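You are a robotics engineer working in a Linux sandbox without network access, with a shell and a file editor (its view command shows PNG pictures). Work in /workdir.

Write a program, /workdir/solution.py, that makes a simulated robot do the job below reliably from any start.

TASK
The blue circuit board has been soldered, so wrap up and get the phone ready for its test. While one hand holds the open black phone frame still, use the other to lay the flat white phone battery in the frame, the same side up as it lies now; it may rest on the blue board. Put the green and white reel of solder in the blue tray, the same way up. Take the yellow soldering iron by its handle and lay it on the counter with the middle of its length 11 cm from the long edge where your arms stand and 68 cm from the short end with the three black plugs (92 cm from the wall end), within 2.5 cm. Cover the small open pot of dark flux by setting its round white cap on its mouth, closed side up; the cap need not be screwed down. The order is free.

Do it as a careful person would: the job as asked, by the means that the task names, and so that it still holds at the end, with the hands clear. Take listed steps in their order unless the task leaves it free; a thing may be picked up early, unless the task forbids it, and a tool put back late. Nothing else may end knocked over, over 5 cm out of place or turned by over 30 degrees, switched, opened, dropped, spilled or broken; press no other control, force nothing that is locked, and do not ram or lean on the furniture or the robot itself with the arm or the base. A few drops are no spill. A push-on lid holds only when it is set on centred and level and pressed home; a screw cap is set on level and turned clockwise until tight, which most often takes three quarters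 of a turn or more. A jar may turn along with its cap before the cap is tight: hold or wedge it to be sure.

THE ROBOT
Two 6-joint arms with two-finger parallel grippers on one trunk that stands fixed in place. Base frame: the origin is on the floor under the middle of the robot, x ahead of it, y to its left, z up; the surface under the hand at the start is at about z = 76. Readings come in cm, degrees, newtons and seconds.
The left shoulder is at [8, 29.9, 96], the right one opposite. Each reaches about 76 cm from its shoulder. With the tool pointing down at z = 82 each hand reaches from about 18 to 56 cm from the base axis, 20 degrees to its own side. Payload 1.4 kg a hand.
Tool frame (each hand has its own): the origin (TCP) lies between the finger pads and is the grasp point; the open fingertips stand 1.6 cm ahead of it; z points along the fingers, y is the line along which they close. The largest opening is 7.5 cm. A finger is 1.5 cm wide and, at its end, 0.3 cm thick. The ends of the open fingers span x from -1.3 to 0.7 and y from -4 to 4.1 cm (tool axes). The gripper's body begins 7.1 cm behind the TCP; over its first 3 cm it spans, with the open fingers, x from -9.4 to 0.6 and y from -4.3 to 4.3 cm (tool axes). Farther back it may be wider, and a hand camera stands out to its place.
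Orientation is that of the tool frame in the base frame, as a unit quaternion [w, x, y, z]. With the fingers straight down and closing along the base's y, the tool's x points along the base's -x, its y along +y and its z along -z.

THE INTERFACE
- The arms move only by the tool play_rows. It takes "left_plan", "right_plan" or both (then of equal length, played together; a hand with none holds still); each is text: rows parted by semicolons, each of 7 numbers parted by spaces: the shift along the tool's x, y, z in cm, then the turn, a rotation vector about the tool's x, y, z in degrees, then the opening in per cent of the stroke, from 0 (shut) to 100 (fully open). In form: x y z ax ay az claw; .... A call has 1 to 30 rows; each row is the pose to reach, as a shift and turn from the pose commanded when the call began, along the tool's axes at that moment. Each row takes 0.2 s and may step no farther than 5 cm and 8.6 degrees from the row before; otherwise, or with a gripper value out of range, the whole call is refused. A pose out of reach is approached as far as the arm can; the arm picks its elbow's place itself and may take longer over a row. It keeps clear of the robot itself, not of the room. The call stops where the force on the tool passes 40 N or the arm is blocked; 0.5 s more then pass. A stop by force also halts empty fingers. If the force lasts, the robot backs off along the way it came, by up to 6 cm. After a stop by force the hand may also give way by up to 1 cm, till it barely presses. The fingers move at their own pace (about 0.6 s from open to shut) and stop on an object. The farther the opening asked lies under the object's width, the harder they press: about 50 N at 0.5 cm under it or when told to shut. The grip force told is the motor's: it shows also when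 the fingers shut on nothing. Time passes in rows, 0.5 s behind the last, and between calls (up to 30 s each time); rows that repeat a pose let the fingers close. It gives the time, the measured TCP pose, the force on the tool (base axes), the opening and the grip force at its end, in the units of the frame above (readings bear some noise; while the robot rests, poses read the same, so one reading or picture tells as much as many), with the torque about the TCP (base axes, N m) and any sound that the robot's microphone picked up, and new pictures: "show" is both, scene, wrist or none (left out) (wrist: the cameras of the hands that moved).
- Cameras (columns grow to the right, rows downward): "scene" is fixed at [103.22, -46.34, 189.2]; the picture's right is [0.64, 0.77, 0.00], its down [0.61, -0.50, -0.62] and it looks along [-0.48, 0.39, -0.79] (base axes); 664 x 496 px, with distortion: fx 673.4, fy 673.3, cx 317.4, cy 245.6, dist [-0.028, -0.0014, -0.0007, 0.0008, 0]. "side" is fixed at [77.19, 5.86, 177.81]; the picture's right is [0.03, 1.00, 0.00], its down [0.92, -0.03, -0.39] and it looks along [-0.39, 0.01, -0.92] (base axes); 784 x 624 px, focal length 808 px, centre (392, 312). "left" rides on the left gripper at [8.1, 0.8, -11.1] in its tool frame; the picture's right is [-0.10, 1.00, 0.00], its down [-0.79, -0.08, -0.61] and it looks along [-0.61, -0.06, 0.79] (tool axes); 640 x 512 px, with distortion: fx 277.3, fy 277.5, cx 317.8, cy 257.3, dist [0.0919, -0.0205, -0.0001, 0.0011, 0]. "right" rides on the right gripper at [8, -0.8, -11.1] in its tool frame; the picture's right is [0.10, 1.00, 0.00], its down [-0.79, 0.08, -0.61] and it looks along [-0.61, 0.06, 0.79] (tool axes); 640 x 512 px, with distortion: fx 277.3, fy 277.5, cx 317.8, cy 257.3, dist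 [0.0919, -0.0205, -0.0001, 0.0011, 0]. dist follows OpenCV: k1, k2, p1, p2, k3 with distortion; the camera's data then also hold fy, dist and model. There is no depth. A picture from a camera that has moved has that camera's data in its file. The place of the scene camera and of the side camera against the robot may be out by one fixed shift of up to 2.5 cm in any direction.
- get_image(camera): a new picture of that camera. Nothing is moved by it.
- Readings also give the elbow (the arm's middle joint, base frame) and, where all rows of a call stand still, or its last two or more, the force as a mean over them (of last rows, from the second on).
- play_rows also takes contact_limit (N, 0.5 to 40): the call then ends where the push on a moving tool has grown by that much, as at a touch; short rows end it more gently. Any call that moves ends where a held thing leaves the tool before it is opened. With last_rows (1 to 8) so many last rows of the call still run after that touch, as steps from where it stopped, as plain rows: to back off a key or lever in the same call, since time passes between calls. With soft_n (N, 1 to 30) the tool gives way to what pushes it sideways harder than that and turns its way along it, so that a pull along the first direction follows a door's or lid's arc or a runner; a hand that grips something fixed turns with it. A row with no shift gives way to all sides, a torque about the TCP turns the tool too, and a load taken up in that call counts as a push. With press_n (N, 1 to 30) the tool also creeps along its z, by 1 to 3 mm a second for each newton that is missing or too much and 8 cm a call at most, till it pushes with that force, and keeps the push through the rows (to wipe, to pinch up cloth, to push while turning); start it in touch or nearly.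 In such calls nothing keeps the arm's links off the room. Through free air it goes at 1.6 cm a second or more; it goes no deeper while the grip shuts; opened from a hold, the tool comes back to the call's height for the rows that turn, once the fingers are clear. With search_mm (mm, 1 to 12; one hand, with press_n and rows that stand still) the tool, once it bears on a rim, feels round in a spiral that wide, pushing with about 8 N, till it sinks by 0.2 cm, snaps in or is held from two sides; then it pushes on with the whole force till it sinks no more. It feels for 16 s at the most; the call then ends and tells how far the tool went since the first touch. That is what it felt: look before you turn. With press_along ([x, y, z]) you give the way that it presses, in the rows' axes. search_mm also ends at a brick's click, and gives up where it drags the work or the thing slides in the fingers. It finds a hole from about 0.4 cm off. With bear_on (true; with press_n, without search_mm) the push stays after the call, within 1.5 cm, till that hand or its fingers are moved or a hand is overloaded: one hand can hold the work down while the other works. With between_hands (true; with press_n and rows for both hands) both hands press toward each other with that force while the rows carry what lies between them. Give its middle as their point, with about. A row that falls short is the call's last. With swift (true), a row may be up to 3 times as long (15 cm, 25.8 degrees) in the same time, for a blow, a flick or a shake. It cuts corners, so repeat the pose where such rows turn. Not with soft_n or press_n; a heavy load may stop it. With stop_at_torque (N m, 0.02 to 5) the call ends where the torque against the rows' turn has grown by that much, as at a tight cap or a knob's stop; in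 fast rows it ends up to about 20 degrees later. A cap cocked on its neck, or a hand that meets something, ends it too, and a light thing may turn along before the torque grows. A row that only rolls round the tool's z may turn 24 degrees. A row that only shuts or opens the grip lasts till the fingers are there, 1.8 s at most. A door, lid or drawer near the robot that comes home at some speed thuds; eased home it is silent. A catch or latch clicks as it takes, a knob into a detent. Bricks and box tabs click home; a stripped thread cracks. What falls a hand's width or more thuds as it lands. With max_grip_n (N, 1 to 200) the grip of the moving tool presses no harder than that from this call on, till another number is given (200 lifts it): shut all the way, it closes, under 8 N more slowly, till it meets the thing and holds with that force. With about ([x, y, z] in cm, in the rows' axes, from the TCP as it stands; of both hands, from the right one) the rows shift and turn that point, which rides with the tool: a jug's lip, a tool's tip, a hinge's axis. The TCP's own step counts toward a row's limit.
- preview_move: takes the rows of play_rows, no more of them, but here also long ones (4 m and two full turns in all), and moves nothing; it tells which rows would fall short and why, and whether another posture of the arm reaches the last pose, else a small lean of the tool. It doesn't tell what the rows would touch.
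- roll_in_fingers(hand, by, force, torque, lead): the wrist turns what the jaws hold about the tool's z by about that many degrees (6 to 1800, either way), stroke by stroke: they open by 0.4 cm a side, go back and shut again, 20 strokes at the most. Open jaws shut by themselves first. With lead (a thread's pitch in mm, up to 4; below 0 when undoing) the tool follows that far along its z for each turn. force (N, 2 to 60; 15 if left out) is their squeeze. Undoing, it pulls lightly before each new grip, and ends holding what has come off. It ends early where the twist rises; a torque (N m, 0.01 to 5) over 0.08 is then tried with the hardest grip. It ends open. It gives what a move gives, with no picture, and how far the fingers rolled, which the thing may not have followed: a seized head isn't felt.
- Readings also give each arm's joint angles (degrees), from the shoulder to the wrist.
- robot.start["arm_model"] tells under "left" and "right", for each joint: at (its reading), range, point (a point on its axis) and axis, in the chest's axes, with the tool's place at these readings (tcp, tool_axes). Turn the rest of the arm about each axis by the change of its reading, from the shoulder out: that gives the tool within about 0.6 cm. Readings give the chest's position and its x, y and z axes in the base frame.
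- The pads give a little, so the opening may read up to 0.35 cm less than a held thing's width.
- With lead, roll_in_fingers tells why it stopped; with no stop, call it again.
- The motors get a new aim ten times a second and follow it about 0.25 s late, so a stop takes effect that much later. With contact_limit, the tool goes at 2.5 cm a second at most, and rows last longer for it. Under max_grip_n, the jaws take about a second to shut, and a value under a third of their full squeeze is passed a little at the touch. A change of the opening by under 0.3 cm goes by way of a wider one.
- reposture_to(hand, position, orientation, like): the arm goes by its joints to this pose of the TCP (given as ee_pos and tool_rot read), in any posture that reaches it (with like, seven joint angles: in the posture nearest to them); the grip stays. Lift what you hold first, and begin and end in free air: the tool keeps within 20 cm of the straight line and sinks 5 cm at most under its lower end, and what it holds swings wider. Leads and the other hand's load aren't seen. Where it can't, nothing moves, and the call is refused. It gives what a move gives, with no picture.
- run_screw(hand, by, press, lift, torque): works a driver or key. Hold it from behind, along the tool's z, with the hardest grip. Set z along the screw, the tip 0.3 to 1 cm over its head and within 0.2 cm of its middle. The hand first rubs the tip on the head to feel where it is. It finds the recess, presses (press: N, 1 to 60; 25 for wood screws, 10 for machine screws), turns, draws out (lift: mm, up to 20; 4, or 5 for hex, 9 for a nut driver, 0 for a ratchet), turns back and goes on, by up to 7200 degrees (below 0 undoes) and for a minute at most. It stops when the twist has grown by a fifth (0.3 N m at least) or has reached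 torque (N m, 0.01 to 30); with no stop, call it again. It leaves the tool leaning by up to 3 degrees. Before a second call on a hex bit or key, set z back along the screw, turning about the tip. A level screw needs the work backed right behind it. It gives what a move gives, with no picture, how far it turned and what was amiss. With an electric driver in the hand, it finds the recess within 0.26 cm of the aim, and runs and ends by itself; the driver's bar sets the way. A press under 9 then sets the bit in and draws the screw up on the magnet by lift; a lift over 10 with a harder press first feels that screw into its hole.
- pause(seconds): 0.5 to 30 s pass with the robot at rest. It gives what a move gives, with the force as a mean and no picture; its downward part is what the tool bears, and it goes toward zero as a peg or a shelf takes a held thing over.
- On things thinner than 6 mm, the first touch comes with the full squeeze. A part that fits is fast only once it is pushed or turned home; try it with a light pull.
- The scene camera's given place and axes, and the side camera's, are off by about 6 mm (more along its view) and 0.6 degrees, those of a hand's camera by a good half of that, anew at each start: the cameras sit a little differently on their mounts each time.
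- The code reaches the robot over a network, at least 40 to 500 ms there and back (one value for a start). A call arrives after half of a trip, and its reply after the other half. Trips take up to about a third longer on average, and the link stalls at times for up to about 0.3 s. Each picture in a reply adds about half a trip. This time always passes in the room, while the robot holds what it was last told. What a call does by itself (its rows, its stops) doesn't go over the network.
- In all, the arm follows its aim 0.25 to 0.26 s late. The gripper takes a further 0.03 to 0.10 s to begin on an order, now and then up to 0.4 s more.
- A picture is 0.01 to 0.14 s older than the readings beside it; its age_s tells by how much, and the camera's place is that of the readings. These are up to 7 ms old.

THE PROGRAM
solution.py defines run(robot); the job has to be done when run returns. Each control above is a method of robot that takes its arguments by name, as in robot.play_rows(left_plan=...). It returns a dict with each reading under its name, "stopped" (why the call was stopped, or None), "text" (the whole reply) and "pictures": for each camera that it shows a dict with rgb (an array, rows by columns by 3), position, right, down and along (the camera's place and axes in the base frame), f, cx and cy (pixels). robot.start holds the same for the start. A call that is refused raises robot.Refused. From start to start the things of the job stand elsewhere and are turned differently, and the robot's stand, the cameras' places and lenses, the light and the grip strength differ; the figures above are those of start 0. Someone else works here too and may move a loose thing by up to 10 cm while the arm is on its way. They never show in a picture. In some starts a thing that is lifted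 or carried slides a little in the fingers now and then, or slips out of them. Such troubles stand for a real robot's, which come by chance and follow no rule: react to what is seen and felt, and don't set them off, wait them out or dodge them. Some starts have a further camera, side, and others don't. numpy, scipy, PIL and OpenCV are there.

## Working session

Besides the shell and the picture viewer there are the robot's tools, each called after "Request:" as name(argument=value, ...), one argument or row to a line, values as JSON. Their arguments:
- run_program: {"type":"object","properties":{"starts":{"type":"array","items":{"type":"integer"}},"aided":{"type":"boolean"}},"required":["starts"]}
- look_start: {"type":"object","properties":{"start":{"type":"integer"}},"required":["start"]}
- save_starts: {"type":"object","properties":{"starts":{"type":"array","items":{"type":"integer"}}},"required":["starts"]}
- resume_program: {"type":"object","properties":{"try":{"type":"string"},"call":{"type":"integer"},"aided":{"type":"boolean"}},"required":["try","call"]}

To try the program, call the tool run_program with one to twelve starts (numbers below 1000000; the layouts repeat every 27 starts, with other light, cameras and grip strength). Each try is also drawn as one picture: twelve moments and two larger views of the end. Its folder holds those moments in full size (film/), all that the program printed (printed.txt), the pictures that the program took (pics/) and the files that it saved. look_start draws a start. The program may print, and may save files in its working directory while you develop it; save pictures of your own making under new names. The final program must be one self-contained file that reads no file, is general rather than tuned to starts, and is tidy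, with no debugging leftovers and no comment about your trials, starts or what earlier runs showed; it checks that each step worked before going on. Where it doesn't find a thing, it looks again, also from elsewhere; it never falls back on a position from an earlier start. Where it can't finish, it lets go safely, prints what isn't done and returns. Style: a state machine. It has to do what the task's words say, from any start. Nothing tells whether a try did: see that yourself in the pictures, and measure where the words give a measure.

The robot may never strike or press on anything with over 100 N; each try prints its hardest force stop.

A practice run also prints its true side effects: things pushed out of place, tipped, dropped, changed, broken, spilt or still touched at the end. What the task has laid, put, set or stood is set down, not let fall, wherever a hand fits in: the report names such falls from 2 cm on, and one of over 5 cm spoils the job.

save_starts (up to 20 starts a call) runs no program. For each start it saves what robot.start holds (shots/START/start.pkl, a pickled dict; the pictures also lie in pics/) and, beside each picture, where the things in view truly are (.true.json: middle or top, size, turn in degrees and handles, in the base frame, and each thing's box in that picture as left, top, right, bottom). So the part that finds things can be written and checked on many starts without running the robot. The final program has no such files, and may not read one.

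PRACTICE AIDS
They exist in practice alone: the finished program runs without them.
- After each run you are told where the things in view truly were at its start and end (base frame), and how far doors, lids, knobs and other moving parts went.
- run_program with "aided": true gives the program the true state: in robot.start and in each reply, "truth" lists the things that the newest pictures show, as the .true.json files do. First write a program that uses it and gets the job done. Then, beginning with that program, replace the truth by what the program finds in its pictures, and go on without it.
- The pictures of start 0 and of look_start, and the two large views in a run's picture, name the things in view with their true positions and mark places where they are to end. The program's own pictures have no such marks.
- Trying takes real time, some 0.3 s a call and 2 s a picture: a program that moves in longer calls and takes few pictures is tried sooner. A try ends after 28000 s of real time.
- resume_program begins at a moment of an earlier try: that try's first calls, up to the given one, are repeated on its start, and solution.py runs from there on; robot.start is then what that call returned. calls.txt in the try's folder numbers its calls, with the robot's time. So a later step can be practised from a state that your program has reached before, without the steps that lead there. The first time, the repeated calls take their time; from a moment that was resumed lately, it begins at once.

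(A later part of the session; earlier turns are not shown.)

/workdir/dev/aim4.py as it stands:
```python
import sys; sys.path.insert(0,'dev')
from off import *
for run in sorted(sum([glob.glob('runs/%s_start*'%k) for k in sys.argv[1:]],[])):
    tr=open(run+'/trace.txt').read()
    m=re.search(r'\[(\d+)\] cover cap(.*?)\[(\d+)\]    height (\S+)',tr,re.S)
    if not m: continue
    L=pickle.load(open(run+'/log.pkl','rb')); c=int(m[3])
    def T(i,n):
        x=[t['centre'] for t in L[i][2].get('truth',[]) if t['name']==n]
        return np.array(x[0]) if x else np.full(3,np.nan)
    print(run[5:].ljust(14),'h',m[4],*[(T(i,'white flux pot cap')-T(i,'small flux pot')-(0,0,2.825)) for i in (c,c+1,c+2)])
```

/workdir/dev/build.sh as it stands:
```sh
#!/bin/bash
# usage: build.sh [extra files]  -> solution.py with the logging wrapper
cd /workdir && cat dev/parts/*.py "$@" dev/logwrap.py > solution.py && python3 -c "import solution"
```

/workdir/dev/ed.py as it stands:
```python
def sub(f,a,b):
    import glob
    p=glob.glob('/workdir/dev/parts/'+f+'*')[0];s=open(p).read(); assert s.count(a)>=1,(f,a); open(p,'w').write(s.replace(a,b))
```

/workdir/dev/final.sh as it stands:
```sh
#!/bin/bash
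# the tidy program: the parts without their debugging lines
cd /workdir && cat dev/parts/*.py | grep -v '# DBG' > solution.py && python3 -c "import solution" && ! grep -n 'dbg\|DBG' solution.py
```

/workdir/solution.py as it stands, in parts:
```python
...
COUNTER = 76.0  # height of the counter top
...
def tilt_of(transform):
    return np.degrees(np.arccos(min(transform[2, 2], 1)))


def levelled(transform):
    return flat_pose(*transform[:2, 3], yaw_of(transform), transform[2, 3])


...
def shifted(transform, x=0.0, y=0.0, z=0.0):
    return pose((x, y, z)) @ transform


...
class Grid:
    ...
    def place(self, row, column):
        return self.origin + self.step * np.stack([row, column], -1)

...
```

```bash
cd /workdir && python3 - <<'EOF'
import sys; sys.path.insert(0,'dev')
from ed import sub
sub('70','''abs(place[2, 3] - COUNTER) > 0.6 or tilt_of(place) > 5:''','''abs(place[2, 3] - COUNTER) > 0.6 or tilt_of(place) > 7:''')
sub('70','''        return shifted(place, *sight * (COUNTER - place[2, 3]) / sight[2])
''','''        return shifted(levelled(place), *sight * (COUNTER - place[2, 3]) / sight[2])
''')
EOF
cp dev/parts/*.py dev/bak/b20/ && dev/final.sh; cp solution.py dev/bak/b20/solution_final.py; awk 'length>120' solution.py; wc -l solution.py; head -20 solution.py; echo ---; cat runs/027_start1017/printed.txt; echo ---; cat runs/040_start37/printed.txt; tail -12 runs/040_start37/trace.txt | cut -c1-120
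```

```text
1424 solution.py
"""Wrap up a phone repair: lay the iron down, stow the solder, fit the battery and cover the flux pot.

The hands' cameras first look over the counter. Those pictures calibrate the arms, whose readings are some degrees
out, and show the counter's corner and the things. Each chore then passes through the states

    locate -> approach -> grasp -> lift -> (hold) -> carry -> set_down, or cover -> nudge -> locate

and counts as done only once `locate` sees it done. A step that goes wrong leads to `recover` and a fresh look.
Lengths are in cm, and poses are 4 x 4 transforms in the base frame.
"""

import cv2
import numpy as np
from scipy.spatial import ConvexHull

COUNTER = 76.0  # height of the counter top


# ---------------------------------------------------------------- geometry

---
Not done: cover the flux pot with its cap
---
[316] Not done: cover the flux pot with its cap
[304] choose iron
[305] locate reel
[309]    find tray 0.75 [ 51.29 -17.21  76.  ] 0.03
[309]    find reel 0.75 [ 51.13 -16.99  76.51] -0.01
[309] choose reel
[310] locate battery
[314]    find frame 0.28 [55.39 13.24 75.89] 88.83
[314]    find battery 0.59 [55.13 14.54 76.6 ] -94.07
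[314] choose battery
[314] review cap
[314] finish cap
[316] !! Not done: cover the flux pot with its cap
```

Request:
run_program(
  starts=[1024,1025,1026,1027,1028,1029,1030,1031,1032,1033,1034,1035],
)

```text
start 1024: the program ran to its end; ended at 370 s after 255 calls; force stops 0; side effects: none; picture: runs/042_start1024/film.png
truly, at the start (base frame, cm): phone frame middle [44.5, 13.5, 76.3], turned -92.0 degrees; white phone battery middle [42.8, 28.0, 76.3], turned -117.0 degrees; solder reel middle [50.4, -38.0, 77.5], turned -177.0 degrees; blue parts tray top [40.5, -17.0, 76.3], turned -90.0 degrees; yellow soldering iron middle [53.3, 5.1, 77.1], turned 121.0 degrees; repair counter top [49.0, 18.0, 76.0], turned -90.0 degrees; white flux pot cap middle [39.8, 39.0, 76.5], turned -90.0 degrees; small flux pot middle [54.7, 30.0, 78.3], turned -4.0 degrees; blue circuit board middle [45.1, 14.9, 76.4], turned -94.0 degrees; blue parts tray middle [40.5, -17.0, 76.8], turned -90.0 degrees; tiny port board middle [49.3, 16.3, 76.1], turned -90.0 degrees; yellow cord middle [41.9, 34.0, 76.7]; metal shield plate middle [50.2, -12.5, 76.5], turned -128.0 degrees; black speaker module middle [53.5, 21.8, 76.2], turned -77.0 degrees; glass screen guard middle [51.7, -12.0, 76.1], turned -151.0 degrees; black back cover middle [52.4, -12.1, 76.3], turned -128.0 degrees
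truly, at the end (base frame, cm): phone frame middle [44.8, 13.9, 76.3], turned -91.0 degrees; white phone battery middle [44.5, 15.1, 76.7], turned 88.0 degrees; solder reel middle [40.9, -15.5, 77.9], turned -177.0 degrees; blue parts tray top [40.5, -17.0, 76.3], turned -90.0 degrees; yellow soldering iron middle [46.6, -3.5, 77.1], turned -171.0 degrees; repair counter top [49.0, 18.0, 76.0], turned -90.0 degrees; white flux pot cap middle [54.5, 29.7, 80.7], turned -94.0 degrees; small flux pot middle [54.5, 29.7, 78.3], turned -5.0 degrees; yellow cord middle [42.6, 34.8, 76.7]; green precision screwdriver middle [48.0, 38.2, 76.6], turned -25.0 degrees; burnt flux crumb middle [48.2, 28.2, 76.1], turned -90.0 degrees; cream cord middle [46.6, 47.5, 77.4]; long black lead middle [50.5, 42.5, 76.8]; grey adapter middle [51.8, 46.6, 78.8], turned -106.0 degrees; thin black wire middle [52.8, 38.2, 76.2]; blue parts tray middle [40.5, -17.0, 76.8], turned -90.0 degrees
truly, parts that move: warmer key slides from 0 (shut) to 2 (open) mm: -0 at the start, -0 to -0 on the way, -0 at the end; top steel drawer slides from 0 (shut) to 465 (open) mm: 0 at the start, 0 to 0 on the way, 0 at the end

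start 1025: the program ran to its end; ended at 424 s after 276 calls; force stops 0; side effects: none; picture: runs/042_start1025/film.png
truly, at the start (base frame, cm): phone frame middle [49.5, 13.5, 76.3], turned -92.0 degrees; white phone battery middle [45.4, 26.3, 76.3], turned 36.0 degrees; solder reel middle [44.5, -36.0, 77.5], turned -35.0 degrees; blue parts tray top [45.5, -17.0, 76.3], turned -90.0 degrees; yellow soldering iron middle [58.3, 5.1, 77.1], turned 121.0 degrees; repair counter top [54.0, 18.0, 76.0], turned -90.0 degrees; white flux pot cap middle [44.8, 39.0, 76.5], turned -90.0 degrees; small flux pot middle [58.2, 30.9, 78.3], turned 129.0 degrees; blue parts tray middle [45.5, -17.0, 76.8], turned -90.0 degrees; blue circuit board middle [50.1, 14.9, 76.4], turned -94.0 degrees; yellow cord middle [46.9, 34.0, 76.7]; tiny port board middle [54.3, 16.3, 76.1], turned -90.0 degrees; metal shield plate middle [55.2, -12.5, 76.5], turned -128.0 degrees; green precision screwdriver middle [53.0, 38.2, 76.6], turned -25.0 degrees; black speaker module middle [58.5, 21.8, 76.2], turned -77.0 degrees; glass screen guard middle [56.7, -12.0, 76.1], turned -151.0 degrees
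truly, at the end (base frame, cm): phone frame middle [49.7, 13.8, 76.3], turned -90.0 degrees; white phone battery middle [49.6, 15.0, 76.7], turned -90.0 degrees; solder reel middle [45.3, -18.2, 77.9], turned -12.0 degrees; blue parts tray top [45.5, -17.0, 76.3], turned -90.0 degrees; yellow soldering iron middle [51.4, -3.6, 77.1], turned -172.0 degrees; repair counter top [54.0, 18.0, 76.0], turned -90.0 degrees; white flux pot cap middle [58.5, 30.4, 80.7], turned -107.0 degrees; small flux pot middle [58.5, 30.4, 78.3], turned 131.0 degrees; yellow cord middle [47.5, 34.8, 76.7]; green precision screwdriver middle [53.0, 38.2, 76.6], turned -25.0 degrees; burnt flux crumb middle [53.2, 28.2, 76.1], turned -90.0 degrees; cream cord middle [51.6, 47.5, 77.4]; long black lead middle [55.5, 42.5, 76.8]; blue parts tray middle [45.5, -17.0, 76.8], turned -90.0 degrees; grey adapter middle [56.8, 46.6, 78.8], turned -106.0 degrees; thin black wire middle [57.8, 38.2, 76.2]
truly, parts that move: warmer key slides from 0 (shut) to 2 (open) mm: -0 at the start, -0 to -0 on the way, -0 at the end

start 1026: the program ran to its end; ended at 388 s after 255 calls; force stops 0; side effects: none; picture: runs/042_start1026/film.png
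truly, at the start (base frame, cm): phone frame middle [49.5, 18.5, 76.3], turned -92.0 degrees; white phone battery middle [45.3, 33.0, 76.3], turned 71.0 degrees; solder reel middle [52.3, -28.6, 77.5], turned 61.0 degrees; blue parts tray top [45.5, -12.0, 76.3], turned -90.0 degrees; yellow soldering iron middle [58.3, 10.1, 77.1], turned 121.0 degrees; repair counter top [54.0, 23.0, 76.0], turned -90.0 degrees; white flux pot cap middle [44.8, 44.0, 76.5], turned -90.0 degrees; small flux pot middle [55.6, 32.9, 78.3], turned -78.0 degrees; blue parts tray middle [45.5, -12.0, 76.8], turned -90.0 degrees; blue circuit board middle [50.1, 19.9, 76.4], turned -94.0 degrees; yellow cord middle [46.9, 39.0, 76.7]; tiny port board middle [54.3, 21.3, 76.1], turned -90.0 degrees; metal shield plate middle [55.2, -7.5, 76.5], turned -128.0 degrees; black speaker module middle [58.5, 26.8, 76.2], turned -77.0 degrees; green precision screwdriver middle [53.0, 43.2, 76.6], turned -25.0 degrees; glass screen guard middle [56.7, -7.0, 76.1], turned -151.0 degrees
truly, at the end (base frame, cm): phone frame middle [49.8, 18.8, 76.3], turned -91.0 degrees; white phone battery middle [49.9, 19.8, 76.7], turned 89.0 degrees; solder reel middle [47.0, -12.4, 77.9], turned 61.0 degrees; blue parts tray top [45.5, -12.0, 76.3], turned -90.0 degrees; yellow soldering iron middle [51.5, 1.3, 77.1], turned -172.0 degrees; repair counter top [54.0, 23.0, 76.0], turned -90.0 degrees; white flux pot cap middle [55.6, 32.6, 80.7], turned -106.0 degrees; small flux pot middle [55.6, 32.6, 78.3], turned -79.0 degrees; yellow cord middle [47.6, 39.8, 76.7]; burnt flux crumb middle [53.2, 33.2, 76.1], turned -90.0 degrees; blue circuit board middle [50.4, 20.4, 76.4], turned -93.0 degrees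; green precision screwdriver middle [53.0, 43.2, 76.6], turned -25.0 degrees; tiny port board middle [54.5, 21.4, 76.1], turned -91.0 degrees; black speaker module middle [58.5, 26.8, 76.2], turned -77.0 degrees; long black lead middle [55.5, 47.5, 76.8]; cream cord middle [51.6, 52.5, 77.4]
truly, parts that move: warmer key slides from 0 (shut) to 2 (open) mm: -0 at the start, -0 to -0 on the way, -0 at the end
set_down: a move was stopped: stopped in row 1 (left hand): the held thing left the tool; the commanded pose is now the measured one

start 1027: the program ran to its end; ended at 418 s after 247 calls; force stops 0; side effects: none; picture: runs/042_start1027/film.png
truly, at the start (base frame, cm): phone frame middle [44.5, 13.5, 76.3], turned -92.0 degrees; white phone battery middle [41.9, 27.9, 76.3], turned -134.0 degrees; solder reel middle [44.5, -34.3, 77.5], turned -101.0 degrees; blue parts tray top [40.5, -17.0, 76.3], turned -90.0 degrees; yellow soldering iron middle [53.3, 5.1, 77.1], turned 121.0 degrees; repair counter top [49.0, 18.0, 76.0], turned -90.0 degrees; white flux pot cap middle [39.8, 39.0, 76.5], turned -90.0 degrees; small flux pot middle [53.7, 31.0, 78.3], turned -82.0 degrees; blue parts tray middle [40.5, -17.0, 76.8], turned -90.0 degrees; blue circuit board middle [45.1, 14.9, 76.4], turned -94.0 degrees; yellow cord middle [41.9, 34.0, 76.7]; tiny port board middle [49.3, 16.3, 76.1], turned -90.0 degrees; metal shield plate middle [50.2, -12.5, 76.5], turned -128.0 degrees; glass screen guard middle [51.7, -12.0, 76.1], turned -151.0 degrees; black speaker module middle [53.5, 21.8, 76.2], turned -77.0 degrees; black back cover middle [52.4, -12.1, 76.3], turned -128.0 degrees
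truly, at the end (base frame, cm): phone frame middle [44.8, 13.9, 76.3], turned -91.0 degrees; white phone battery middle [44.6, 15.0, 76.7], turned 87.0 degrees; solder reel middle [39.5, -16.0, 77.9], turned -123.0 degrees; blue parts tray top [40.5, -17.0, 76.3], turned -90.0 degrees; yellow soldering iron middle [46.3, -3.8, 77.1], turned -173.0 degrees; repair counter top [49.0, 18.0, 76.0], turned -90.0 degrees; white flux pot cap middle [53.7, 30.5, 80.7], turned -47.0 degrees; small flux pot middle [53.7, 30.5, 78.3], turned -81.0 degrees; yellow cord middle [42.6, 34.7, 76.7]; green precision screwdriver middle [48.0, 38.2, 76.6], turned -25.0 degrees; burnt flux crumb middle [48.2, 28.2, 76.1], turned -90.0 degrees; cream cord middle [46.6, 47.5, 77.4]; long black lead middle [50.5, 42.5, 76.8]; grey adapter middle [51.8, 46.6, 78.8], turned -106.0 degrees; thin black wire middle [52.8, 38.2, 76.2]; blue parts tray middle [40.5, -17.0, 76.8], turned -90.0 degrees
truly, parts that move: warmer key slides from 0 (shut) to 2 (open) mm: -0 at the start, -0 to -0 on the way, -0 at the end

start 1028: the program ran to its end; ended at 720 s after 380 calls; force stops 0; side effects: flux pot/cap was dropped, not set down; picture: runs/042_start1028/film.png
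truly, at the start (base frame, cm): phone frame middle [49.5, 13.5, 76.3], turned -92.0 degrees; white phone battery middle [47.5, 26.1, 76.3], turned 16.0 degrees; solder reel middle [46.7, -42.7, 77.5], turned -72.0 degrees; blue parts tray top [45.5, -17.0, 76.3], turned -90.0 degrees; yellow soldering iron middle [58.3, 5.1, 77.1], turned 121.0 degrees; repair counter top [54.0, 18.0, 76.0], turned -90.0 degrees; white flux pot cap middle [44.8, 39.0, 76.5], turned -90.0 degrees; small flux pot middle [57.2, 28.1, 78.3], turned 16.0 degrees; blue parts tray middle [45.5, -17.0, 76.8], turned -90.0 degrees; blue circuit board middle [50.1, 14.9, 76.4], turned -94.0 degrees; yellow cord middle [46.9, 34.0, 76.7]; tiny port board middle [54.3, 16.3, 76.1], turned -90.0 degrees; metal shield plate middle [55.2, -12.5, 76.5], turned -128.0 degrees; black speaker module middle [58.5, 21.8, 76.2], turned -77.0 degrees; glass screen guard middle [56.7, -12.0, 76.1], turned -151.0 degrees; green precision screwdriver middle [53.0, 38.2, 76.6], turned -25.0 degrees
truly, at the end (base frame, cm): phone frame middle [49.7, 13.7, 76.3], turned -91.0 degrees; white phone battery middle [49.7, 15.0, 76.7], turned -91.0 degrees; solder reel middle [44.6, -17.1, 77.9], turned -72.0 degrees; blue parts tray top [45.5, -17.0, 76.3], turned -90.0 degrees; yellow soldering iron middle [51.2, -3.3, 77.1], turned -173.0 degrees; repair counter top [54.0, 18.0, 76.0], turned -90.0 degrees; white flux pot cap middle [62.8, 29.0, 76.5], turned -69.0 degrees; small flux pot middle [57.2, 28.1, 78.3], turned 16.0 degrees; yellow cord middle [47.6, 34.8, 76.7]; green precision screwdriver middle [53.0, 38.2, 76.6], turned -25.0 degrees; burnt flux crumb middle [53.2, 28.2, 76.1], turned -90.0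 degrees; cream cord middle [51.6, 47.5, 77.4]; blue parts tray middle [45.5, -17.0, 76.8], turned -90.0 degrees; long black lead middle [55.5, 42.5, 76.8]; grey adapter middle [56.8, 46.6, 78.8], turned -106.0 degrees; black usb plug middle [45.9, 54.2, 76.3], turned 116.0 degrees
truly, parts that move: warmer key slides from 0 (shut) to 2 (open) mm: -0 at the start, -0 to -0 on the way, -0 at the end; top steel drawer slides from 0 (shut) to 465 (open) mm: 0 at the start, 0 to 0 on the way, 0 at the end
Not done: cover the flux pot with its cap

start 1029: the program ran to its end; ended at 421 s after 287 calls; force stops 0; side effects: none; picture: runs/042_start1029/film.png
truly, at the start (base frame, cm): phone frame middle [54.5, 13.5, 76.3], turned -92.0 degrees; white phone battery middle [52.2, 26.9, 76.3], turned -153.0 degrees; solder reel middle [50.0, -31.0, 77.5], turned -39.0 degrees; blue parts tray top [50.5, -17.0, 76.3], turned -90.0 degrees; yellow soldering iron middle [63.3, 5.1, 77.1], turned 121.0 degrees; repair counter top [59.0, 18.0, 76.0], turned -90.0 degrees; white flux pot cap middle [49.8, 39.0, 76.5], turned -90.0 degrees; small flux pot middle [61.3, 30.6, 78.3], turned -13.0 degrees; blue parts tray middle [50.5, -17.0, 76.8], turned -90.0 degrees; blue circuit board middle [55.1, 14.9, 76.4], turned -94.0 degrees; yellow cord middle [51.9, 34.0, 76.7]; tiny port board middle [59.3, 16.3, 76.1], turned -90.0 degrees; metal shield plate middle [60.2, -12.5, 76.5], turned -128.0 degrees; black speaker module middle [63.5, 21.8, 76.2], turned -77.0 degrees; green precision screwdriver middle [58.0, 38.2, 76.6], turned -25.0 degrees; glass screen guard middle [61.7, -12.0, 76.1], turned -151.0 degrees
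truly, at the end (base frame, cm): phone frame middle [54.7, 13.7, 76.3], turned -91.0 degrees; white phone battery middle [54.8, 15.1, 76.7], turned 89.0 degrees; solder reel middle [50.2, -17.8, 77.9], turned -40.0 degrees; blue parts tray top [50.5, -17.0, 76.3], turned -90.0 degrees; yellow soldering iron middle [56.4, -3.7, 77.1], turned -175.0 degrees; repair counter top [59.0, 18.0, 76.0], turned -90.0 degrees; white flux pot cap middle [61.3, 30.3, 80.7], turned -74.0 degrees; small flux pot middle [61.3, 30.3, 78.3], turned -14.0 degrees; yellow cord middle [52.5, 34.7, 76.7]; green precision screwdriver middle [58.0, 38.2, 76.6], turned -25.0 degrees; burnt flux crumb middle [58.2, 28.2, 76.1], turned -90.0 degrees; cream cord middle [56.6, 47.5, 77.4]; blue parts tray middle [50.5, -17.0, 76.8], turned -90.0 degrees; black usb plug middle [50.9, 54.2, 76.3], turned 116.0 degrees; long black lead middle [60.5, 42.5, 76.8]; blue circuit board middle [55.5, 15.1, 76.4], turned -93.0 degrees
truly, parts that move: warmer key slides from 0 (shut) to 2 (open) mm: -0 at the start, -0 to -0 on the way, -0 at the end
carry: a move was stopped: stopped in row 3 (right hand): the held thing left the tool; the commanded pose is now the measured one

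start 1030: the program ran to its end; ended at 383 s after 254 calls; force stops 0; side effects: none; picture: runs/042_start1030/film.png
truly, at the start (base frame, cm): phone frame middle [54.5, 18.5, 76.3], turned -92.0 degrees; white phone battery middle [50.1, 31.8, 76.3], turned -9.0 degrees; solder reel middle [52.3, -34.1, 77.5], turned -119.0 degrees; blue parts tray top [50.5, -12.0, 76.3], turned -90.0 degrees; yellow soldering iron middle [63.3, 10.1, 77.1], turned 121.0 degrees; repair counter top [59.0, 23.0, 76.0], turned -90.0 degrees; white flux pot cap middle [49.8, 44.0, 76.5], turned -90.0 degrees; small flux pot middle [60.5, 33.5, 78.3], turned -1.0 degrees; blue parts tray middle [50.5, -12.0, 76.8], turned -90.0 degrees; blue circuit board middle [55.1, 19.9, 76.4], turned -94.0 degrees; yellow cord middle [51.8, 39.0, 76.7]; tiny port board middle [59.3, 21.3, 76.1], turned -90.0 degrees; metal shield plate middle [60.2, -7.5, 76.5], turned -128.0 degrees; glass screen guard middle [61.7, -7.0, 76.1], turned -151.0 degrees; black back cover middle [62.4, -7.1, 76.3], turned -128.0 degrees; black speaker module middle [63.5, 26.8, 76.2], turned -77.0 degrees
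truly, at the end (base frame, cm): phone frame middle [54.7, 18.8, 76.3], turned -91.0 degrees; white phone battery middle [54.5, 20.1, 76.7], turned -90.0 degrees; solder reel middle [49.8, -11.0, 77.9], turned -118.0 degrees; blue parts tray top [50.5, -12.0, 76.3], turned -90.0 degrees; yellow soldering iron middle [56.6, 1.0, 77.1], turned -172.0 degrees; repair counter top [59.0, 23.0, 76.0], turned -90.0 degrees; white flux pot cap middle [60.5, 33.1, 80.7], turned -68.0 degrees; small flux pot middle [60.5, 33.1, 78.3], turned -2.0 degrees; yellow cord middle [52.5, 39.7, 76.7]; burnt flux crumb middle [58.2, 33.2, 76.1], turned -90.0 degrees; green precision screwdriver middle [58.0, 43.2, 76.6], turned -25.0 degrees; blue circuit board middle [55.3, 20.2, 76.4], turned -93.0 degrees; tiny port board middle [59.4, 21.4, 76.1], turned -91.0 degrees; cream cord middle [56.6, 52.5, 77.4]; blue parts tray middle [50.5, -12.0, 76.8], turned -90.0 degrees; long black lead middle [60.5, 47.5, 76.8]
truly, parts that move: warmer key slides from 0 (shut) to 2 (open) mm: -0 at the start, -0 to -0 on the way, -0 at the end; top steel drawer slides from 0 (shut) to 465 (open) mm: 0 at the start, 0 to 0 on the way, 0 at the end

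start 1031: the program ran to its end; ended at 401 s after 288 calls; force stops 0; side effects: none; picture: runs/042_start1031/film.png
truly, at the start (base frame, cm): phone frame middle [49.5, 18.5, 76.3], turned -92.0 degrees; white phone battery middle [45.3, 33.1, 76.3], turned 168.0 degrees; solder reel middle [51.7, -26.3, 77.5], turned -91.0 degrees; blue parts tray top [45.5, -12.0, 76.3], turned -90.0 degrees; yellow soldering iron middle [58.3, 10.1, 77.1], turned 121.0 degrees; repair counter top [54.0, 23.0, 76.0], turned -90.0 degrees; white flux pot cap middle [44.8, 44.0, 76.5], turned -90.0 degrees; small flux pot middle [50.6, 35.4, 78.3], turned -8.0 degrees; blue parts tray middle [45.5, -12.0, 76.8], turned -90.0 degrees; warmer key middle [63.7, -30.2, 81.6], slid to -0.0 (shut 0.0, open 0.2); steel pry rod middle [60.8, -20.5, 76.3], turned -108.0 degrees; screen warmer middle [66.2, -39.5, 79.3], turned -90.0 degrees; metal shield plate middle [55.2, -7.5, 76.5], turned -128.0 degrees; blue bench cloth middle [50.8, -56.2, 76.1], its own corners [[42.4, -48.4, 76.1], [43.1, -64.1, 76.2], [58.8, -63.8, 76.1], [58.1, -48.1, 76.2]], 100% lying open; white wall charger middle [62.0, -12.7, 77.1], turned -105.0 degrees; glass screen guard middle [56.7, -7.0, 76.1], turned -151.0 degrees
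truly, at the end (base frame, cm): phone frame middle [49.7, 18.9, 76.3], turned -90.0 degrees; white phone battery middle [49.3, 19.9, 76.7], turned 90.0 degrees; solder reel middle [44.5, -11.8, 77.9], turned -86.0 degrees; blue parts tray top [45.5, -12.0, 76.3], turned -90.0 degrees; yellow soldering iron middle [51.7, 1.5, 77.1], turned -172.0 degrees; repair counter top [54.0, 23.0, 76.0], turned -90.0 degrees; white flux pot cap middle [50.9, 35.5, 80.7], turned -90.0 degrees; small flux pot middle [50.9, 35.5, 78.3], turned -8.0 degrees; yellow cord middle [47.5, 39.8, 76.7]; burnt flux crumb middle [53.2, 33.2, 76.1], turned -90.0 degrees; green precision screwdriver middle [53.0, 43.2, 76.6], turned -25.0 degrees; blue circuit board middle [50.3, 20.4, 76.4], turned -93.0 degrees; tiny port board middle [54.4, 21.4, 76.1], turned -91.0 degrees; black speaker module middle [58.5, 26.8, 76.2], turned -77.0 degrees; long black lead middle [55.5, 47.5, 76.8]; thin black wire middle [57.8, 43.2, 76.2]
truly, parts that move: warmer key slides from 0 (shut) to 2 (open) mm: -0 at the start, -0 to -0 on the way, -0 at the end
carry: a move was stopped: stopped in row 7 (right hand): the held thing left the tool; the commanded pose is now the measured one

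start 1032: the program ran to its end; ended at 383 s after 247 calls; force stops 0; side effects: none; picture: runs/042_start1032/film.png
truly, at the start (base frame, cm): phone frame middle [44.5, 13.5, 76.3], turned -92.0 degrees; white phone battery middle [43.4, 27.0, 76.3], turned -10.0 degrees; solder reel middle [46.2, -42.9, 77.5], turned 107.0 degrees; blue parts tray top [40.5, -17.0, 76.3], turned -90.0 degrees; yellow soldering iron middle [53.3, 5.1, 77.1], turned 121.0 degrees; repair counter top [49.0, 18.0, 76.0], turned -90.0 degrees; white flux pot cap middle [39.8, 39.0, 76.5], turned -90.0 degrees; small flux pot middle [54.3, 30.8, 78.3], turned -11.0 degrees; blue circuit board middle [45.1, 14.9, 76.4], turned -94.0 degrees; blue parts tray middle [40.5, -17.0, 76.8], turned -90.0 degrees; tiny port board middle [49.3, 16.3, 76.1], turned -90.0 degrees; yellow cord middle [41.9, 34.0, 76.7]; metal shield plate middle [50.2, -12.5, 76.5], turned -128.0 degrees; black speaker module middle [53.5, 21.8, 76.2], turned -77.0 degrees; glass screen guard middle [51.7, -12.0, 76.1], turned -151.0 degrees; black back cover middle [52.4, -12.1, 76.3], turned -128.0 degrees
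truly, at the end (base frame, cm): phone frame middle [45.0, 13.9, 76.3], turned -91.0 degrees; white phone battery middle [44.5, 15.1, 76.7], turned -91.0 degrees; solder reel middle [42.2, -16.7, 77.9], turned 88.0 degrees; blue parts tray top [40.5, -17.0, 76.3], turned -90.0 degrees; yellow soldering iron middle [46.1, -4.1, 77.1], turned -172.0 degrees; repair counter top [49.0, 18.0, 76.0], turned -90.0 degrees; white flux pot cap middle [54.2, 30.6, 80.7], turned -72.0 degrees; small flux pot middle [54.2, 30.6, 78.3], turned -10.0 degrees; yellow cord middle [42.5, 34.7, 76.7]; green precision screwdriver middle [48.0, 38.2, 76.6], turned -25.0 degrees; burnt flux crumb middle [48.2, 28.2, 76.1], turned -90.0 degrees; cream cord middle [46.6, 47.5, 77.4]; long black lead middle [50.5, 42.5, 76.8]; grey adapter middle [51.8, 46.6, 78.8], turned -106.0 degrees; blue parts tray middle [40.5, -17.0, 76.8], turned -90.0 degrees; thin black wire middle [52.8, 38.2, 76.2]
truly, parts that move: warmer key slides from 0 (shut) to 2 (open) mm: -0 at the start, -0 to -0 on the way, -0 at the end; top steel drawer slides from 0 (shut) to 465 (open) mm: 0 at the start, 0 to 0 on the way, 0 at the end

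start 1033: the program ran to its end; ended at 371 s after 250 calls; force stops 0; side effects: none; picture: runs/042_start1033/film.png
truly, at the start (base frame, cm): phone frame middle [49.5, 18.4, 76.3], turned -92.0 degrees; white phone battery middle [47.4, 27.9, 76.6], turned 169.0 degrees; solder reel middle [49.1, -25.1, 77.5], turned 83.0 degrees; blue parts tray top [45.5, -12.0, 76.3], turned -90.0 degrees; yellow soldering iron middle [58.3, 10.1, 77.1], turned 121.0 degrees; repair counter top [54.0, 23.0, 76.0], turned -90.0 degrees; white flux pot cap middle [44.8, 44.0, 76.5], turned -90.0 degrees; small flux pot middle [55.1, 37.0, 78.3], turned 73.0 degrees; blue parts tray middle [45.5, -12.0, 76.8], turned -90.0 degrees; blue circuit board middle [50.1, 19.9, 76.4], turned -94.0 degrees; tiny port board middle [54.3, 21.3, 76.1], turned -90.0 degrees; yellow cord middle [46.9, 39.0, 76.7]; metal shield plate middle [55.2, -7.5, 76.5], turned -128.0 degrees; glass screen guard middle [56.7, -7.0, 76.1], turned -151.0 degrees; black back cover middle [57.4, -7.1, 76.3], turned -128.0 degrees; black speaker module middle [58.5, 26.8, 76.2], turned -77.0 degrees
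truly, at the end (base frame, cm): phone frame middle [49.4, 19.1, 76.3], turned -90.0 degrees; white phone battery middle [49.7, 20.2, 76.7], turned 88.0 degrees; solder reel middle [47.1, -11.9, 77.9], turned 83.0 degrees; blue parts tray top [45.5, -12.0, 76.3], turned -90.0 degrees; yellow soldering iron middle [51.6, 1.0, 77.1], turned -172.0 degrees; repair counter top [54.0, 23.0, 76.0], turned -90.0 degrees; white flux pot cap middle [55.5, 36.7, 80.7], turned -91.0 degrees; small flux pot middle [55.5, 36.7, 78.3], turned 72.0 degrees; yellow cord middle [47.5, 39.8, 76.7]; burnt flux crumb middle [53.2, 33.2, 76.1], turned -90.0 degrees; green precision screwdriver middle [53.0, 43.2, 76.6], turned -25.0 degrees; blue circuit board middle [50.3, 20.3, 76.4], turned -93.0 degrees; tiny port board middle [54.4, 21.3, 76.1], turned -90.0 degrees; black speaker module middle [58.5, 26.8, 76.2], turned -77.0 degrees; long black lead middle [55.5, 47.5, 76.8]; cream cord middle [51.6, 52.5, 77.4]
truly, parts that move: warmer key slides from 0 (shut) to 2 (open) mm: -0 at the start, -0 to -0 on the way, -0 at the end

start 1034: the program ran to its end; ended at 371 s after 257 calls; force stops 0; side effects: none; picture: runs/042_start1034/film.png
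truly, at the start (base frame, cm): phone frame middle [54.5, 18.5, 76.3], turned -92.0 degrees; white phone battery middle [49.9, 31.1, 76.5], turned 7.0 degrees; solder reel middle [56.8, -39.0, 77.5], turned 167.0 degrees; blue parts tray top [50.5, -12.0, 76.3], turned -90.0 degrees; yellow soldering iron middle [63.3, 10.1, 77.1], turned 121.0 degrees; repair counter top [59.0, 23.0, 76.0], turned -90.0 degrees; white flux pot cap middle [49.8, 44.0, 76.5], turned -90.0 degrees; small flux pot middle [61.0, 35.2, 78.3], turned 84.0 degrees; blue parts tray middle [50.5, -12.0, 76.8], turned -90.0 degrees; black usb plug middle [50.9, 59.2, 76.3], turned 116.0 degrees; yellow cord middle [51.9, 39.0, 76.7]; metal shield plate middle [60.2, -7.5, 76.5], turned -128.0 degrees; cream cord middle [56.6, 52.5, 77.4]; glass screen guard middle [61.7, -7.0, 76.1], turned -151.0 degrees; green precision screwdriver middle [58.0, 43.2, 76.6], turned -25.0 degrees; black back cover middle [62.4, -7.1, 76.3], turned -128.0 degrees
truly, at the end (base frame, cm): phone frame middle [54.6, 18.9, 76.3], turned -90.0 degrees; white phone battery middle [54.7, 19.9, 76.7], turned -91.0 degrees; solder reel middle [50.6, -10.4, 77.9], turned -172.0 degrees; blue parts tray top [50.5, -12.0, 76.3], turned -90.0 degrees; yellow soldering iron middle [56.3, 0.8, 77.1], turned -170.0 degrees; repair counter top [59.0, 23.0, 76.0], turned -90.0 degrees; white flux pot cap middle [61.0, 34.8, 80.7], turned -89.0 degrees; small flux pot middle [61.0, 34.8, 78.3], turned 84.0 degrees; yellow cord middle [52.5, 39.7, 76.7]; burnt flux crumb middle [58.2, 33.2, 76.1], turned -90.0 degrees; blue circuit board middle [55.2, 20.3, 76.4], turned -93.0 degrees; green precision screwdriver middle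 [58.0, 43.2, 76.6], turned -25.0 degrees; tiny port board middle [59.4, 21.4, 76.1], turned -91.0 degrees; cream cord middle [56.6, 52.5, 77.4]; long black lead middle [60.5, 47.5, 76.8]; blue parts tray middle [50.5, -12.0, 76.8], turned -90.0 degrees
truly, parts that move: warmer key slides from 0 (shut) to 2 (open) mm: -0 at the start, -0 to -0 on the way, -0 at the end; top steel drawer slides from 0 (shut) to 465 (open) mm: 0 at the start, 0 to 0 on the way, 0 at the end

start 1035: the program ran to its end; ended at 499 s after 270 calls; force stops 0; side effects: none; picture: runs/042_start1035/film.png
truly, at the start (base frame, cm): phone frame middle [49.5, 13.5, 76.3], turned -92.0 degrees; white phone battery middle [44.6, 26.5, 76.5], turned 61.0 degrees; solder reel middle [50.4, -34.0, 77.5], turned 7.0 degrees; blue parts tray top [45.5, -17.0, 76.3], turned -90.0 degrees; yellow soldering iron middle [58.3, 5.1, 77.1], turned 121.0 degrees; repair counter top [54.0, 18.0, 76.0], turned -90.0 degrees; white flux pot cap middle [44.8, 39.0, 76.5], turned -90.0 degrees; small flux pot middle [58.4, 31.6, 78.3], turned -102.0 degrees; blue parts tray middle [45.5, -17.0, 76.8], turned -90.0 degrees; blue circuit board middle [50.1, 14.9, 76.4], turned -94.0 degrees; yellow cord middle [46.9, 33.9, 76.7]; tiny port board middle [54.3, 16.3, 76.1], turned -90.0 degrees; metal shield plate middle [55.2, -12.5, 76.5], turned -128.0 degrees; black speaker module middle [58.5, 21.8, 76.2], turned -77.0 degrees; glass screen guard middle [56.7, -12.0, 76.1], turned -151.0 degrees; green precision screwdriver middle [53.0, 38.2, 76.6], turned -25.0 degrees
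truly, at the end (base frame, cm): phone frame middle [49.7, 13.7, 76.3], turned -91.0 degrees; white phone battery middle [49.6, 15.0, 76.7], turned -94.0 degrees; solder reel middle [45.9, -17.9, 77.9], turned 0.0 degrees; blue parts tray top [45.5, -17.0, 76.3], turned -90.0 degrees; yellow soldering iron middle [51.3, -3.6, 77.1], turned -172.0 degrees; repair counter top [54.0, 18.0, 76.0], turned -90.0 degrees; white flux pot cap middle [58.4, 31.4, 80.7], turned -88.0 degrees; small flux pot middle [58.4, 31.4, 78.3], turned -102.0 degrees; yellow cord middle [47.5, 34.8, 76.7]; green precision screwdriver middle [53.0, 38.2, 76.6], turned -25.0 degrees; burnt flux crumb middle [53.2, 28.2, 76.1], turned -90.0 degrees; cream cord middle [51.6, 47.5, 77.4]; long black lead middle [55.5, 42.5, 76.8]; blue parts tray middle [45.5, -17.0, 76.8], turned -90.0 degrees; grey adapter middle [56.8, 46.6, 78.8], turned -106.0 degrees; thin black wire middle [57.8, 38.2, 76.2]
truly, parts that move: warmer key slides from 0 (shut) to 2 (open) mm: -0 at the start, -0 to -0 on the way, -0 at the end
approach: the reel is no longer where it was
```

```bash
cd /workdir && ls runs/042_start1028 && ls runs/042_start1028/pics | wc -l && sed -n '190,300p' runs/042_start1028/calls.txt | cut -c1-150 | grep -n "" | awk 'NR<=75'
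```

```text
calls.txt
film
film.png
pics
printed.txt
solution.py
334
1:190 341.7 s play_rows
2:191 342.7 s play_rows
3:192 344.3 s play_rows
4:193 345.4 s play_rows
5:194 346.5 s play_rows
6:195 347.5 s play_rows
7:196 348.6 s play_rows
8:197 349.6 s play_rows
9:198 350.6 s play_rows
10:199 351.7 s play_rows
11:200 352.8 s play_rows
12:201 355.9 s play_rows
13:202 357.0 s play_rows
14:203 358.1 s play_rows
15:204 359.2 s play_rows
16:205 360.2 s play_rows
17:206 361.3 s play_rows
18:207 363.1 s play_rows
19:208 365.3 s play_rows
20:209 366.3 s play_rows
21:210 368.1 s play_rows
22:211 369.1 s play_rows
23:212 370.3 s play_rows
24:213 371.4 s play_rows
25:214 372.5 s play_rows
26:215 373.5 s play_rows
27:216 374.6 s play_rows
28:217 376.4 s play_rows
29:218 378.0 s play_rows
30:219 379.1 s play_rows
31:220 380.7 s play_rows
32:221 382.3 s play_rows
33:222 383.3 s play_rows
34:223 384.4 s play_rows
35:224 385.4 s play_rows
36:225 386.4 s play_rows
37:226 387.6 s play_rows
38:227 389.4 s play_rows
39:228 390.5 s play_rows
40:229 392.3 s play_rows
41:230 393.3 s play_rows
42:231 397.1 s play_rows
43:232 398.1 s play_rows
44:233 400.4 s play_rows
45:234 401.5 s play_rows
46:235 403.5 s play_rows
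47:236 404.5 s play_rows
48:237 407.3 s play_rows
49:238 408.4 s play_rows
50:239 411.8 s play_rows
51:240 412.9 s play_rows
52:241 417.9 s play_rows
53:242 418.9 s play_rows
54:243 421.7 s play_rows
55:244 422.7 s play_rows
56:245 425.5 s play_rows
57:246 426.6 s play_rows
58:247 428.9 s play_rows
59:248 429.9 s play_rows
60:249 434.9 s play_rows
61:250 437.6 s play_rows
62:251 438.7 s play_rows
63:252 440.6 s play_rows
64:253 441.6 s play_rows
65:254 445.1 s play_rows
66:255 446.2 s play_rows
67:256 448.3 s play_rows
68:257 449.3 s play_rows
69:258 451.3 s play_rows
70:259 452.3 s play_rows
71:260 455.0 s play_rows
72:261 456.0 s play_rows
73:262 459.4 s play_rows
74:263 460.4 s play_rows
75:264 465.4 s play_rows
```

View /workdir/runs/042_start1028/film.png

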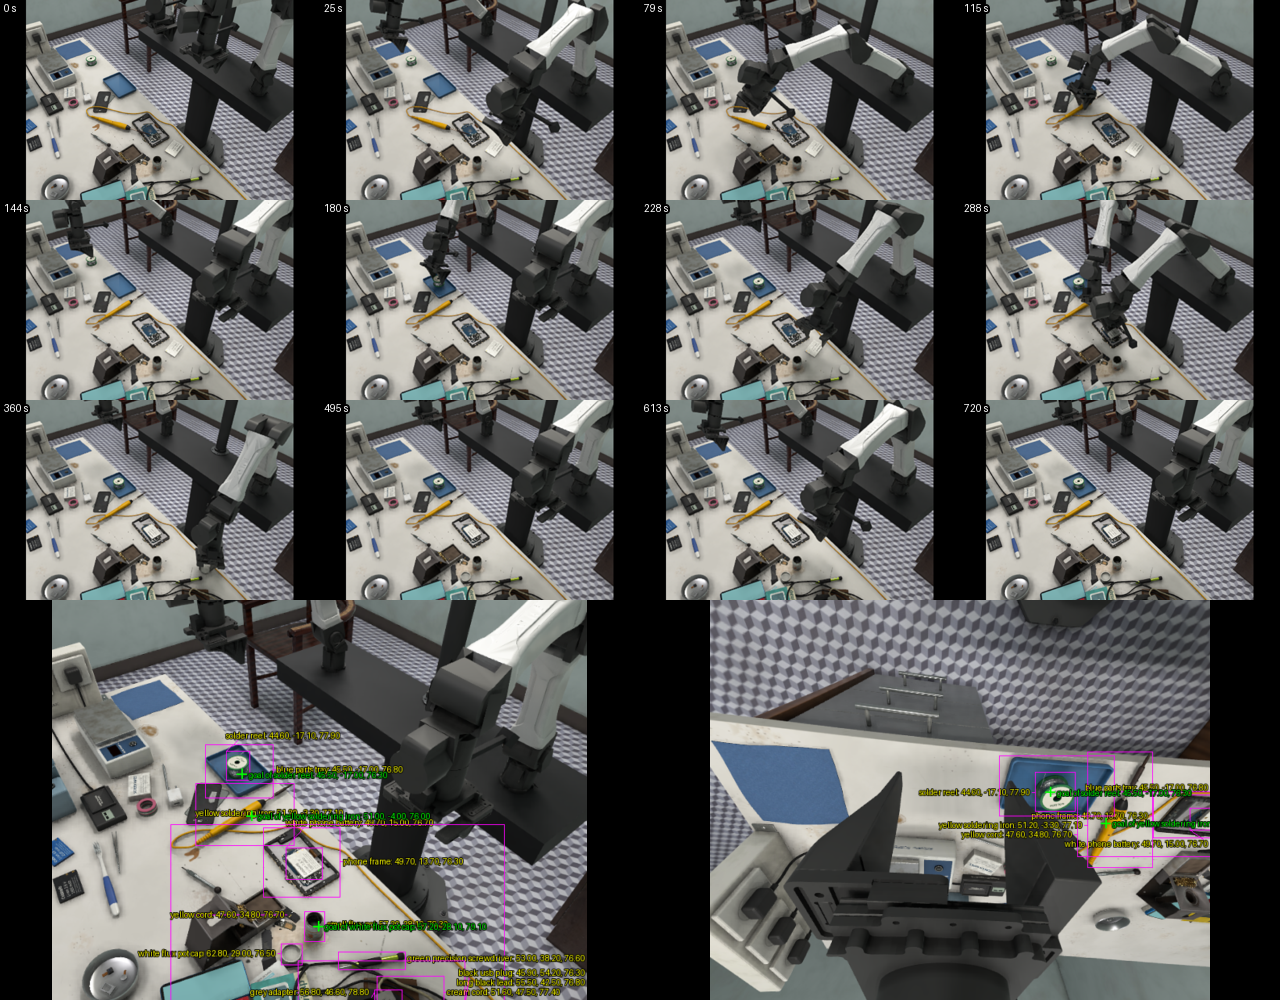

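```bash
cd /workdir && dev/build.sh && echo built; cat dev/logwrap.py | head -50
```

```text
built


import pickle as _pickle


class _Logged:
    def __init__(self, robot):
        self._robot, self.start, self.Refused = robot, robot.start, robot.Refused
        self.log = [("start", {}, self._pack(robot.start))]
        self.truth = {}
        self._note(robot.start)

    def _note(self, reply):
        for t in reply.get("truth") or []:
            if "centre" in t:
                self.truth[t["name"]] = t

    @staticmethod
    def _pack(reply):
        out = dict(reply)
        out["pictures"] = {k: dict(v, rgb=cv2.imencode(".jpg", v["rgb"], [cv2.IMWRITE_JPEG_QUALITY, 98, cv2.IMWRITE_JPEG_SAMPLING_FACTOR, cv2.IMWRITE_JPEG_SAMPLING_FACTOR_444])[1]) for k, v in (reply.get("pictures") or {}).items()}
        return out

    def __getattr__(self, name):
        def call(**k):
            reply = getattr(self._robot, name)(**k)
            self.log.append((name, k, self._pack(reply)))
            self._note(reply)
            return reply
        return call


_run = run


def dbg(*values):
    _print('[%d]' % (len(logged.log) - 1), *[v.round(2) if isinstance(v, np.ndarray) else '%.2f' % v if isinstance(v, (float, np.floating)) else v for v in values], file=_trace, flush=True)


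_print = print


def print(*values):
    dbg("!!", *values)
    _print('[%d]' % (len(logged.log) - 1), *values)


def run(robot):
    global logged, _trace
    _trace = open("trace.txt", "w")
```

Request:
run_program(
  starts=[1028],
  aided=true,
)

```text
start 1028: the program ran to its end; ended at 441 s after 248 calls; force stops 0; side effects: none; picture: runs/043_start1028/film.png
truly, at the start (base frame, cm): phone frame middle [49.5, 13.5, 76.3], turned -92.0 degrees; white phone battery middle [47.5, 26.1, 76.3], turned 16.0 degrees; solder reel middle [46.7, -42.7, 77.5], turned -72.0 degrees; blue parts tray top [45.5, -17.0, 76.3], turned -90.0 degrees; yellow soldering iron middle [58.3, 5.1, 77.1], turned 121.0 degrees; repair counter top [54.0, 18.0, 76.0], turned -90.0 degrees; white flux pot cap middle [44.8, 39.0, 76.5], turned -90.0 degrees; small flux pot middle [57.2, 28.1, 78.3], turned 16.0 degrees; blue parts tray middle [45.5, -17.0, 76.8], turned -90.0 degrees; blue circuit board middle [50.1, 14.9, 76.4], turned -94.0 degrees; yellow cord middle [46.9, 34.0, 76.7]; tiny port board middle [54.3, 16.3, 76.1], turned -90.0 degrees; metal shield plate middle [55.2, -12.5, 76.5], turned -128.0 degrees; black speaker module middle [58.5, 21.8, 76.2], turned -77.0 degrees; glass screen guard middle [56.7, -12.0, 76.1], turned -151.0 degrees; green precision screwdriver middle [53.0, 38.2, 76.6], turned -25.0 degrees
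truly, at the end (base frame, cm): phone frame middle [49.7, 13.8, 76.3], turned -91.0 degrees; white phone battery middle [49.6, 15.0, 76.7], turned -90.0 degrees; solder reel middle [44.6, -17.2, 77.9], turned -68.0 degrees; blue parts tray top [45.5, -17.0, 76.3], turned -90.0 degrees; yellow soldering iron middle [51.4, -3.5, 77.1], turned -172.0 degrees; repair counter top [54.0, 18.0, 76.0], turned -90.0 degrees; white flux pot cap middle [57.3, 27.7, 80.7], turned -112.0 degrees; small flux pot middle [57.3, 27.7, 78.3], turned 15.0 degrees; yellow cord middle [47.6, 34.8, 76.7]; green precision screwdriver middle [53.0, 38.2, 76.6], turned -25.0 degrees; burnt flux crumb middle [53.2, 28.2, 76.1], turned -90.0 degrees; cream cord middle [51.6, 47.5, 77.4]; long black lead middle [55.5, 42.5, 76.8]; blue parts tray middle [45.5, -17.0, 76.8], turned -90.0 degrees; grey adapter middle [56.8, 46.6, 78.8], turned -106.0 degrees; thin black wire middle [57.8, 38.2, 76.2]
truly, parts that move: warmer key slides from 0 (shut) to 2 (open) mm: -0 at the start, -0 to -0 on the way, -0 at the end; top steel drawer slides from 0 (shut) to 465 (open) mm: 0 at the start, 0 to 0 on the way, 0 at the end
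```

```bash
cd /workdir && ls runs/042_start1028/pics | grep left.png | tr '\n' ' ' | cut -c1-1800; echo; python3 dev/aim4.py 043; awk '/locate cap/{f=1} f{print} /find lid/{if(f)exit}' runs/043_start1028/trace.txt | cut -c1-150; cat dev/x_cap.py | head -60; tail -15 dev/logwrap.py
```

```text
000_left.png 005_left.png 007_left.png 010_left.png 012_left.png 015_left.png 018_left.png 021_left.png 023_left.png 027_left.png 030_left.png 034_left.png 044_left.png 053_left.png 074_left.png 076_left.png 137_left.png 139_left.png 142_left.png 144_left.png 148_left.png 160_left.png 183_left.png 208_left.png 210_left.png 214_left.png 216_left.png 218_left.png 220_left.png 224_left.png 235_left.png 243_left.png 263_left.png 265_left.png 269_left.png 272_left.png 274_left.png 276_left.png 278_left.png 280_left.png 283_left.png 285_left.png 288_left.png 290_left.png 295_left.png 297_left.png 299_left.png 301_left.png 303_left.png 306_left.png 308_left.png 310_left.png 313_left.png 315_left.png 320_left.png 322_left.png 324_left.png 326_left.png 328_left.png 330_left.png 333_left.png 335_left.png 338_left.png 340_left.png 344_left.png 346_left.png 349_left.png 351_left.png 353_left.png 355_left.png 357_left.png 359_left.png 363_left.png 365_left.png 369_left.png 371_left.png 373_left.png 375_left.png 378_left.png 380_left.png 382_left.png 384_left.png 387_left.png 389_left.png 394_left.png 396_left.png 398_left.png 400_left.png 402_left.png 404_left.png 406_left.png 408_left.png 412_left.png 414_left.png 422_left.png 424_left.png 

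043_start1028  h -0.28 [0.1  0.   0.08] [ 0.    0.   -0.42] [ 0.    0.   -0.42]
[182] locate cap
[186]    find pot 0.78 [58.14 28.54 76.17] 0.00
[186]    ground pot [ 0.14 -0.02 -0.17] 0.00
[190]    find cap 0.64 [45.43 39.41 76.33] 0.05
[190]    ground cap [ 0.11  0.01 -0.33] 5.11
[190] approach cap
[190]    plan 0.51 heading 30.00 10.00 lean 28.00 roll [0. 0.] width 3.45 offset 0.00 goal [58.28 28.52 80.2 ] -19.95
[193]    here 0.85 0.85
[193]    confirm cap 0.85 [0.23 0.05] 0
[193] grasp cap
[194]       lower [-0.15  0.23  3.48] lag 0.00 ang 0.34
[195]       lower [-0.18  0.23  2.5 ] lag 0.00 ang 0.34
[196]       lower [-0.08  0.2   1.46] lag 0.00 ang 0.42
[197]       lower [0.08 0.13 1.09] lag 0.00 ang 0.19
[198]       lower [ 0.08 -0.07  0.8 ] lag 0.00 ang 0.22
[199]       lower [ 0.11 -0.06  0.56] lag 0.00 ang 0.34
[200]       lower [ 0.01 -0.08  0.29] lag 0.00 ang 0.21
[201]       lower [-0.01 -0.06  0.27] lag 0.28 ang 0.20
[202]       lower [-0.01 -0.05  0.25] lag 0.56 ang 0.19
[202]    height 0.25
[204]    gap 3.36
[204] lift cap
[205]       rise [0.04 0.04 0.05]
[206]       rise [-0.12 -0.02  0.09]
[207]       rise [-0.15 -0.01  0.42]
[208]       rise [-0.06 -0.02  1.13]
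[209]       rise [-0.31 -0.05  7.07]
[209] carry cap
[211]    here 0.49 0.51
[211]    confirm pot 0.49 [0.08 0.14] 0
[211] cover cap
[212]       lower [ 0.17 -0.02  2.08] lag 0.00 ang 0.22
[213]       lower [0.42 0.03 1.68] lag 0.48 ang 0.87
[214]       lower [-0.22 -0.04  0.87] lag 0.00 ang 0.39
[215]       lower [-0.3   0.02  0.39] lag 0.00 ang 0.78
[216]       lower [ 0.06 -0.09  0.25] lag 0.16 ang 0.32
[217]       lower [ 0.16 -0.02  0.01] lag 0.00 ang 0.32
[218]       lower [-0.   -0.04 -0.28] lag 0.00 ang 0.41
[218]    height -0.28 [-0.21  0.15 -0.6 ]
[219] nudge cap
[221]       lower [-0.39  0.25 -0.1 ] lag 0.00 ang 0.77
[221]    nudge [ 0.35 -0.18 -0.07]
[224]       rise [ 0.09 -0.1   0.28]
[225]       rise [-0.16 -0.03  0.22]
[226]       rise [-0.15 -0.    0.57]
[227]       rise [ 0.08 -0.04  4.17]
[227] locate cap
[231]    find pot 0.02 [56.34 29.82 76.04] -0.00
[231]    find lid 0.84 [58.16 28.23 80.56] 1.95 [ 0.03 -0.02]


_init = Job.__init__


def _cap_only(self, robot):
    _init(self, robot)
    self.chores = self.chores[:1] + self.chores[2:]


Job.__init__ = _cap_only
Job.review = lambda self: None
def print(*values):
    dbg("!!", *values)
    _print('[%d]' % (len(logged.log) - 1), *values)


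def run(robot):
    global logged, _trace
    _trace = open("trace.txt", "w")
    cv2.setNumThreads(1)
    np.set_printoptions(precision=2, suppress=True, linewidth=200)
    logged = _Logged(robot)
    try:
        _run(logged)
    finally:
        _pickle.dump(logged.log, open("log.pkl", "wb"))
```

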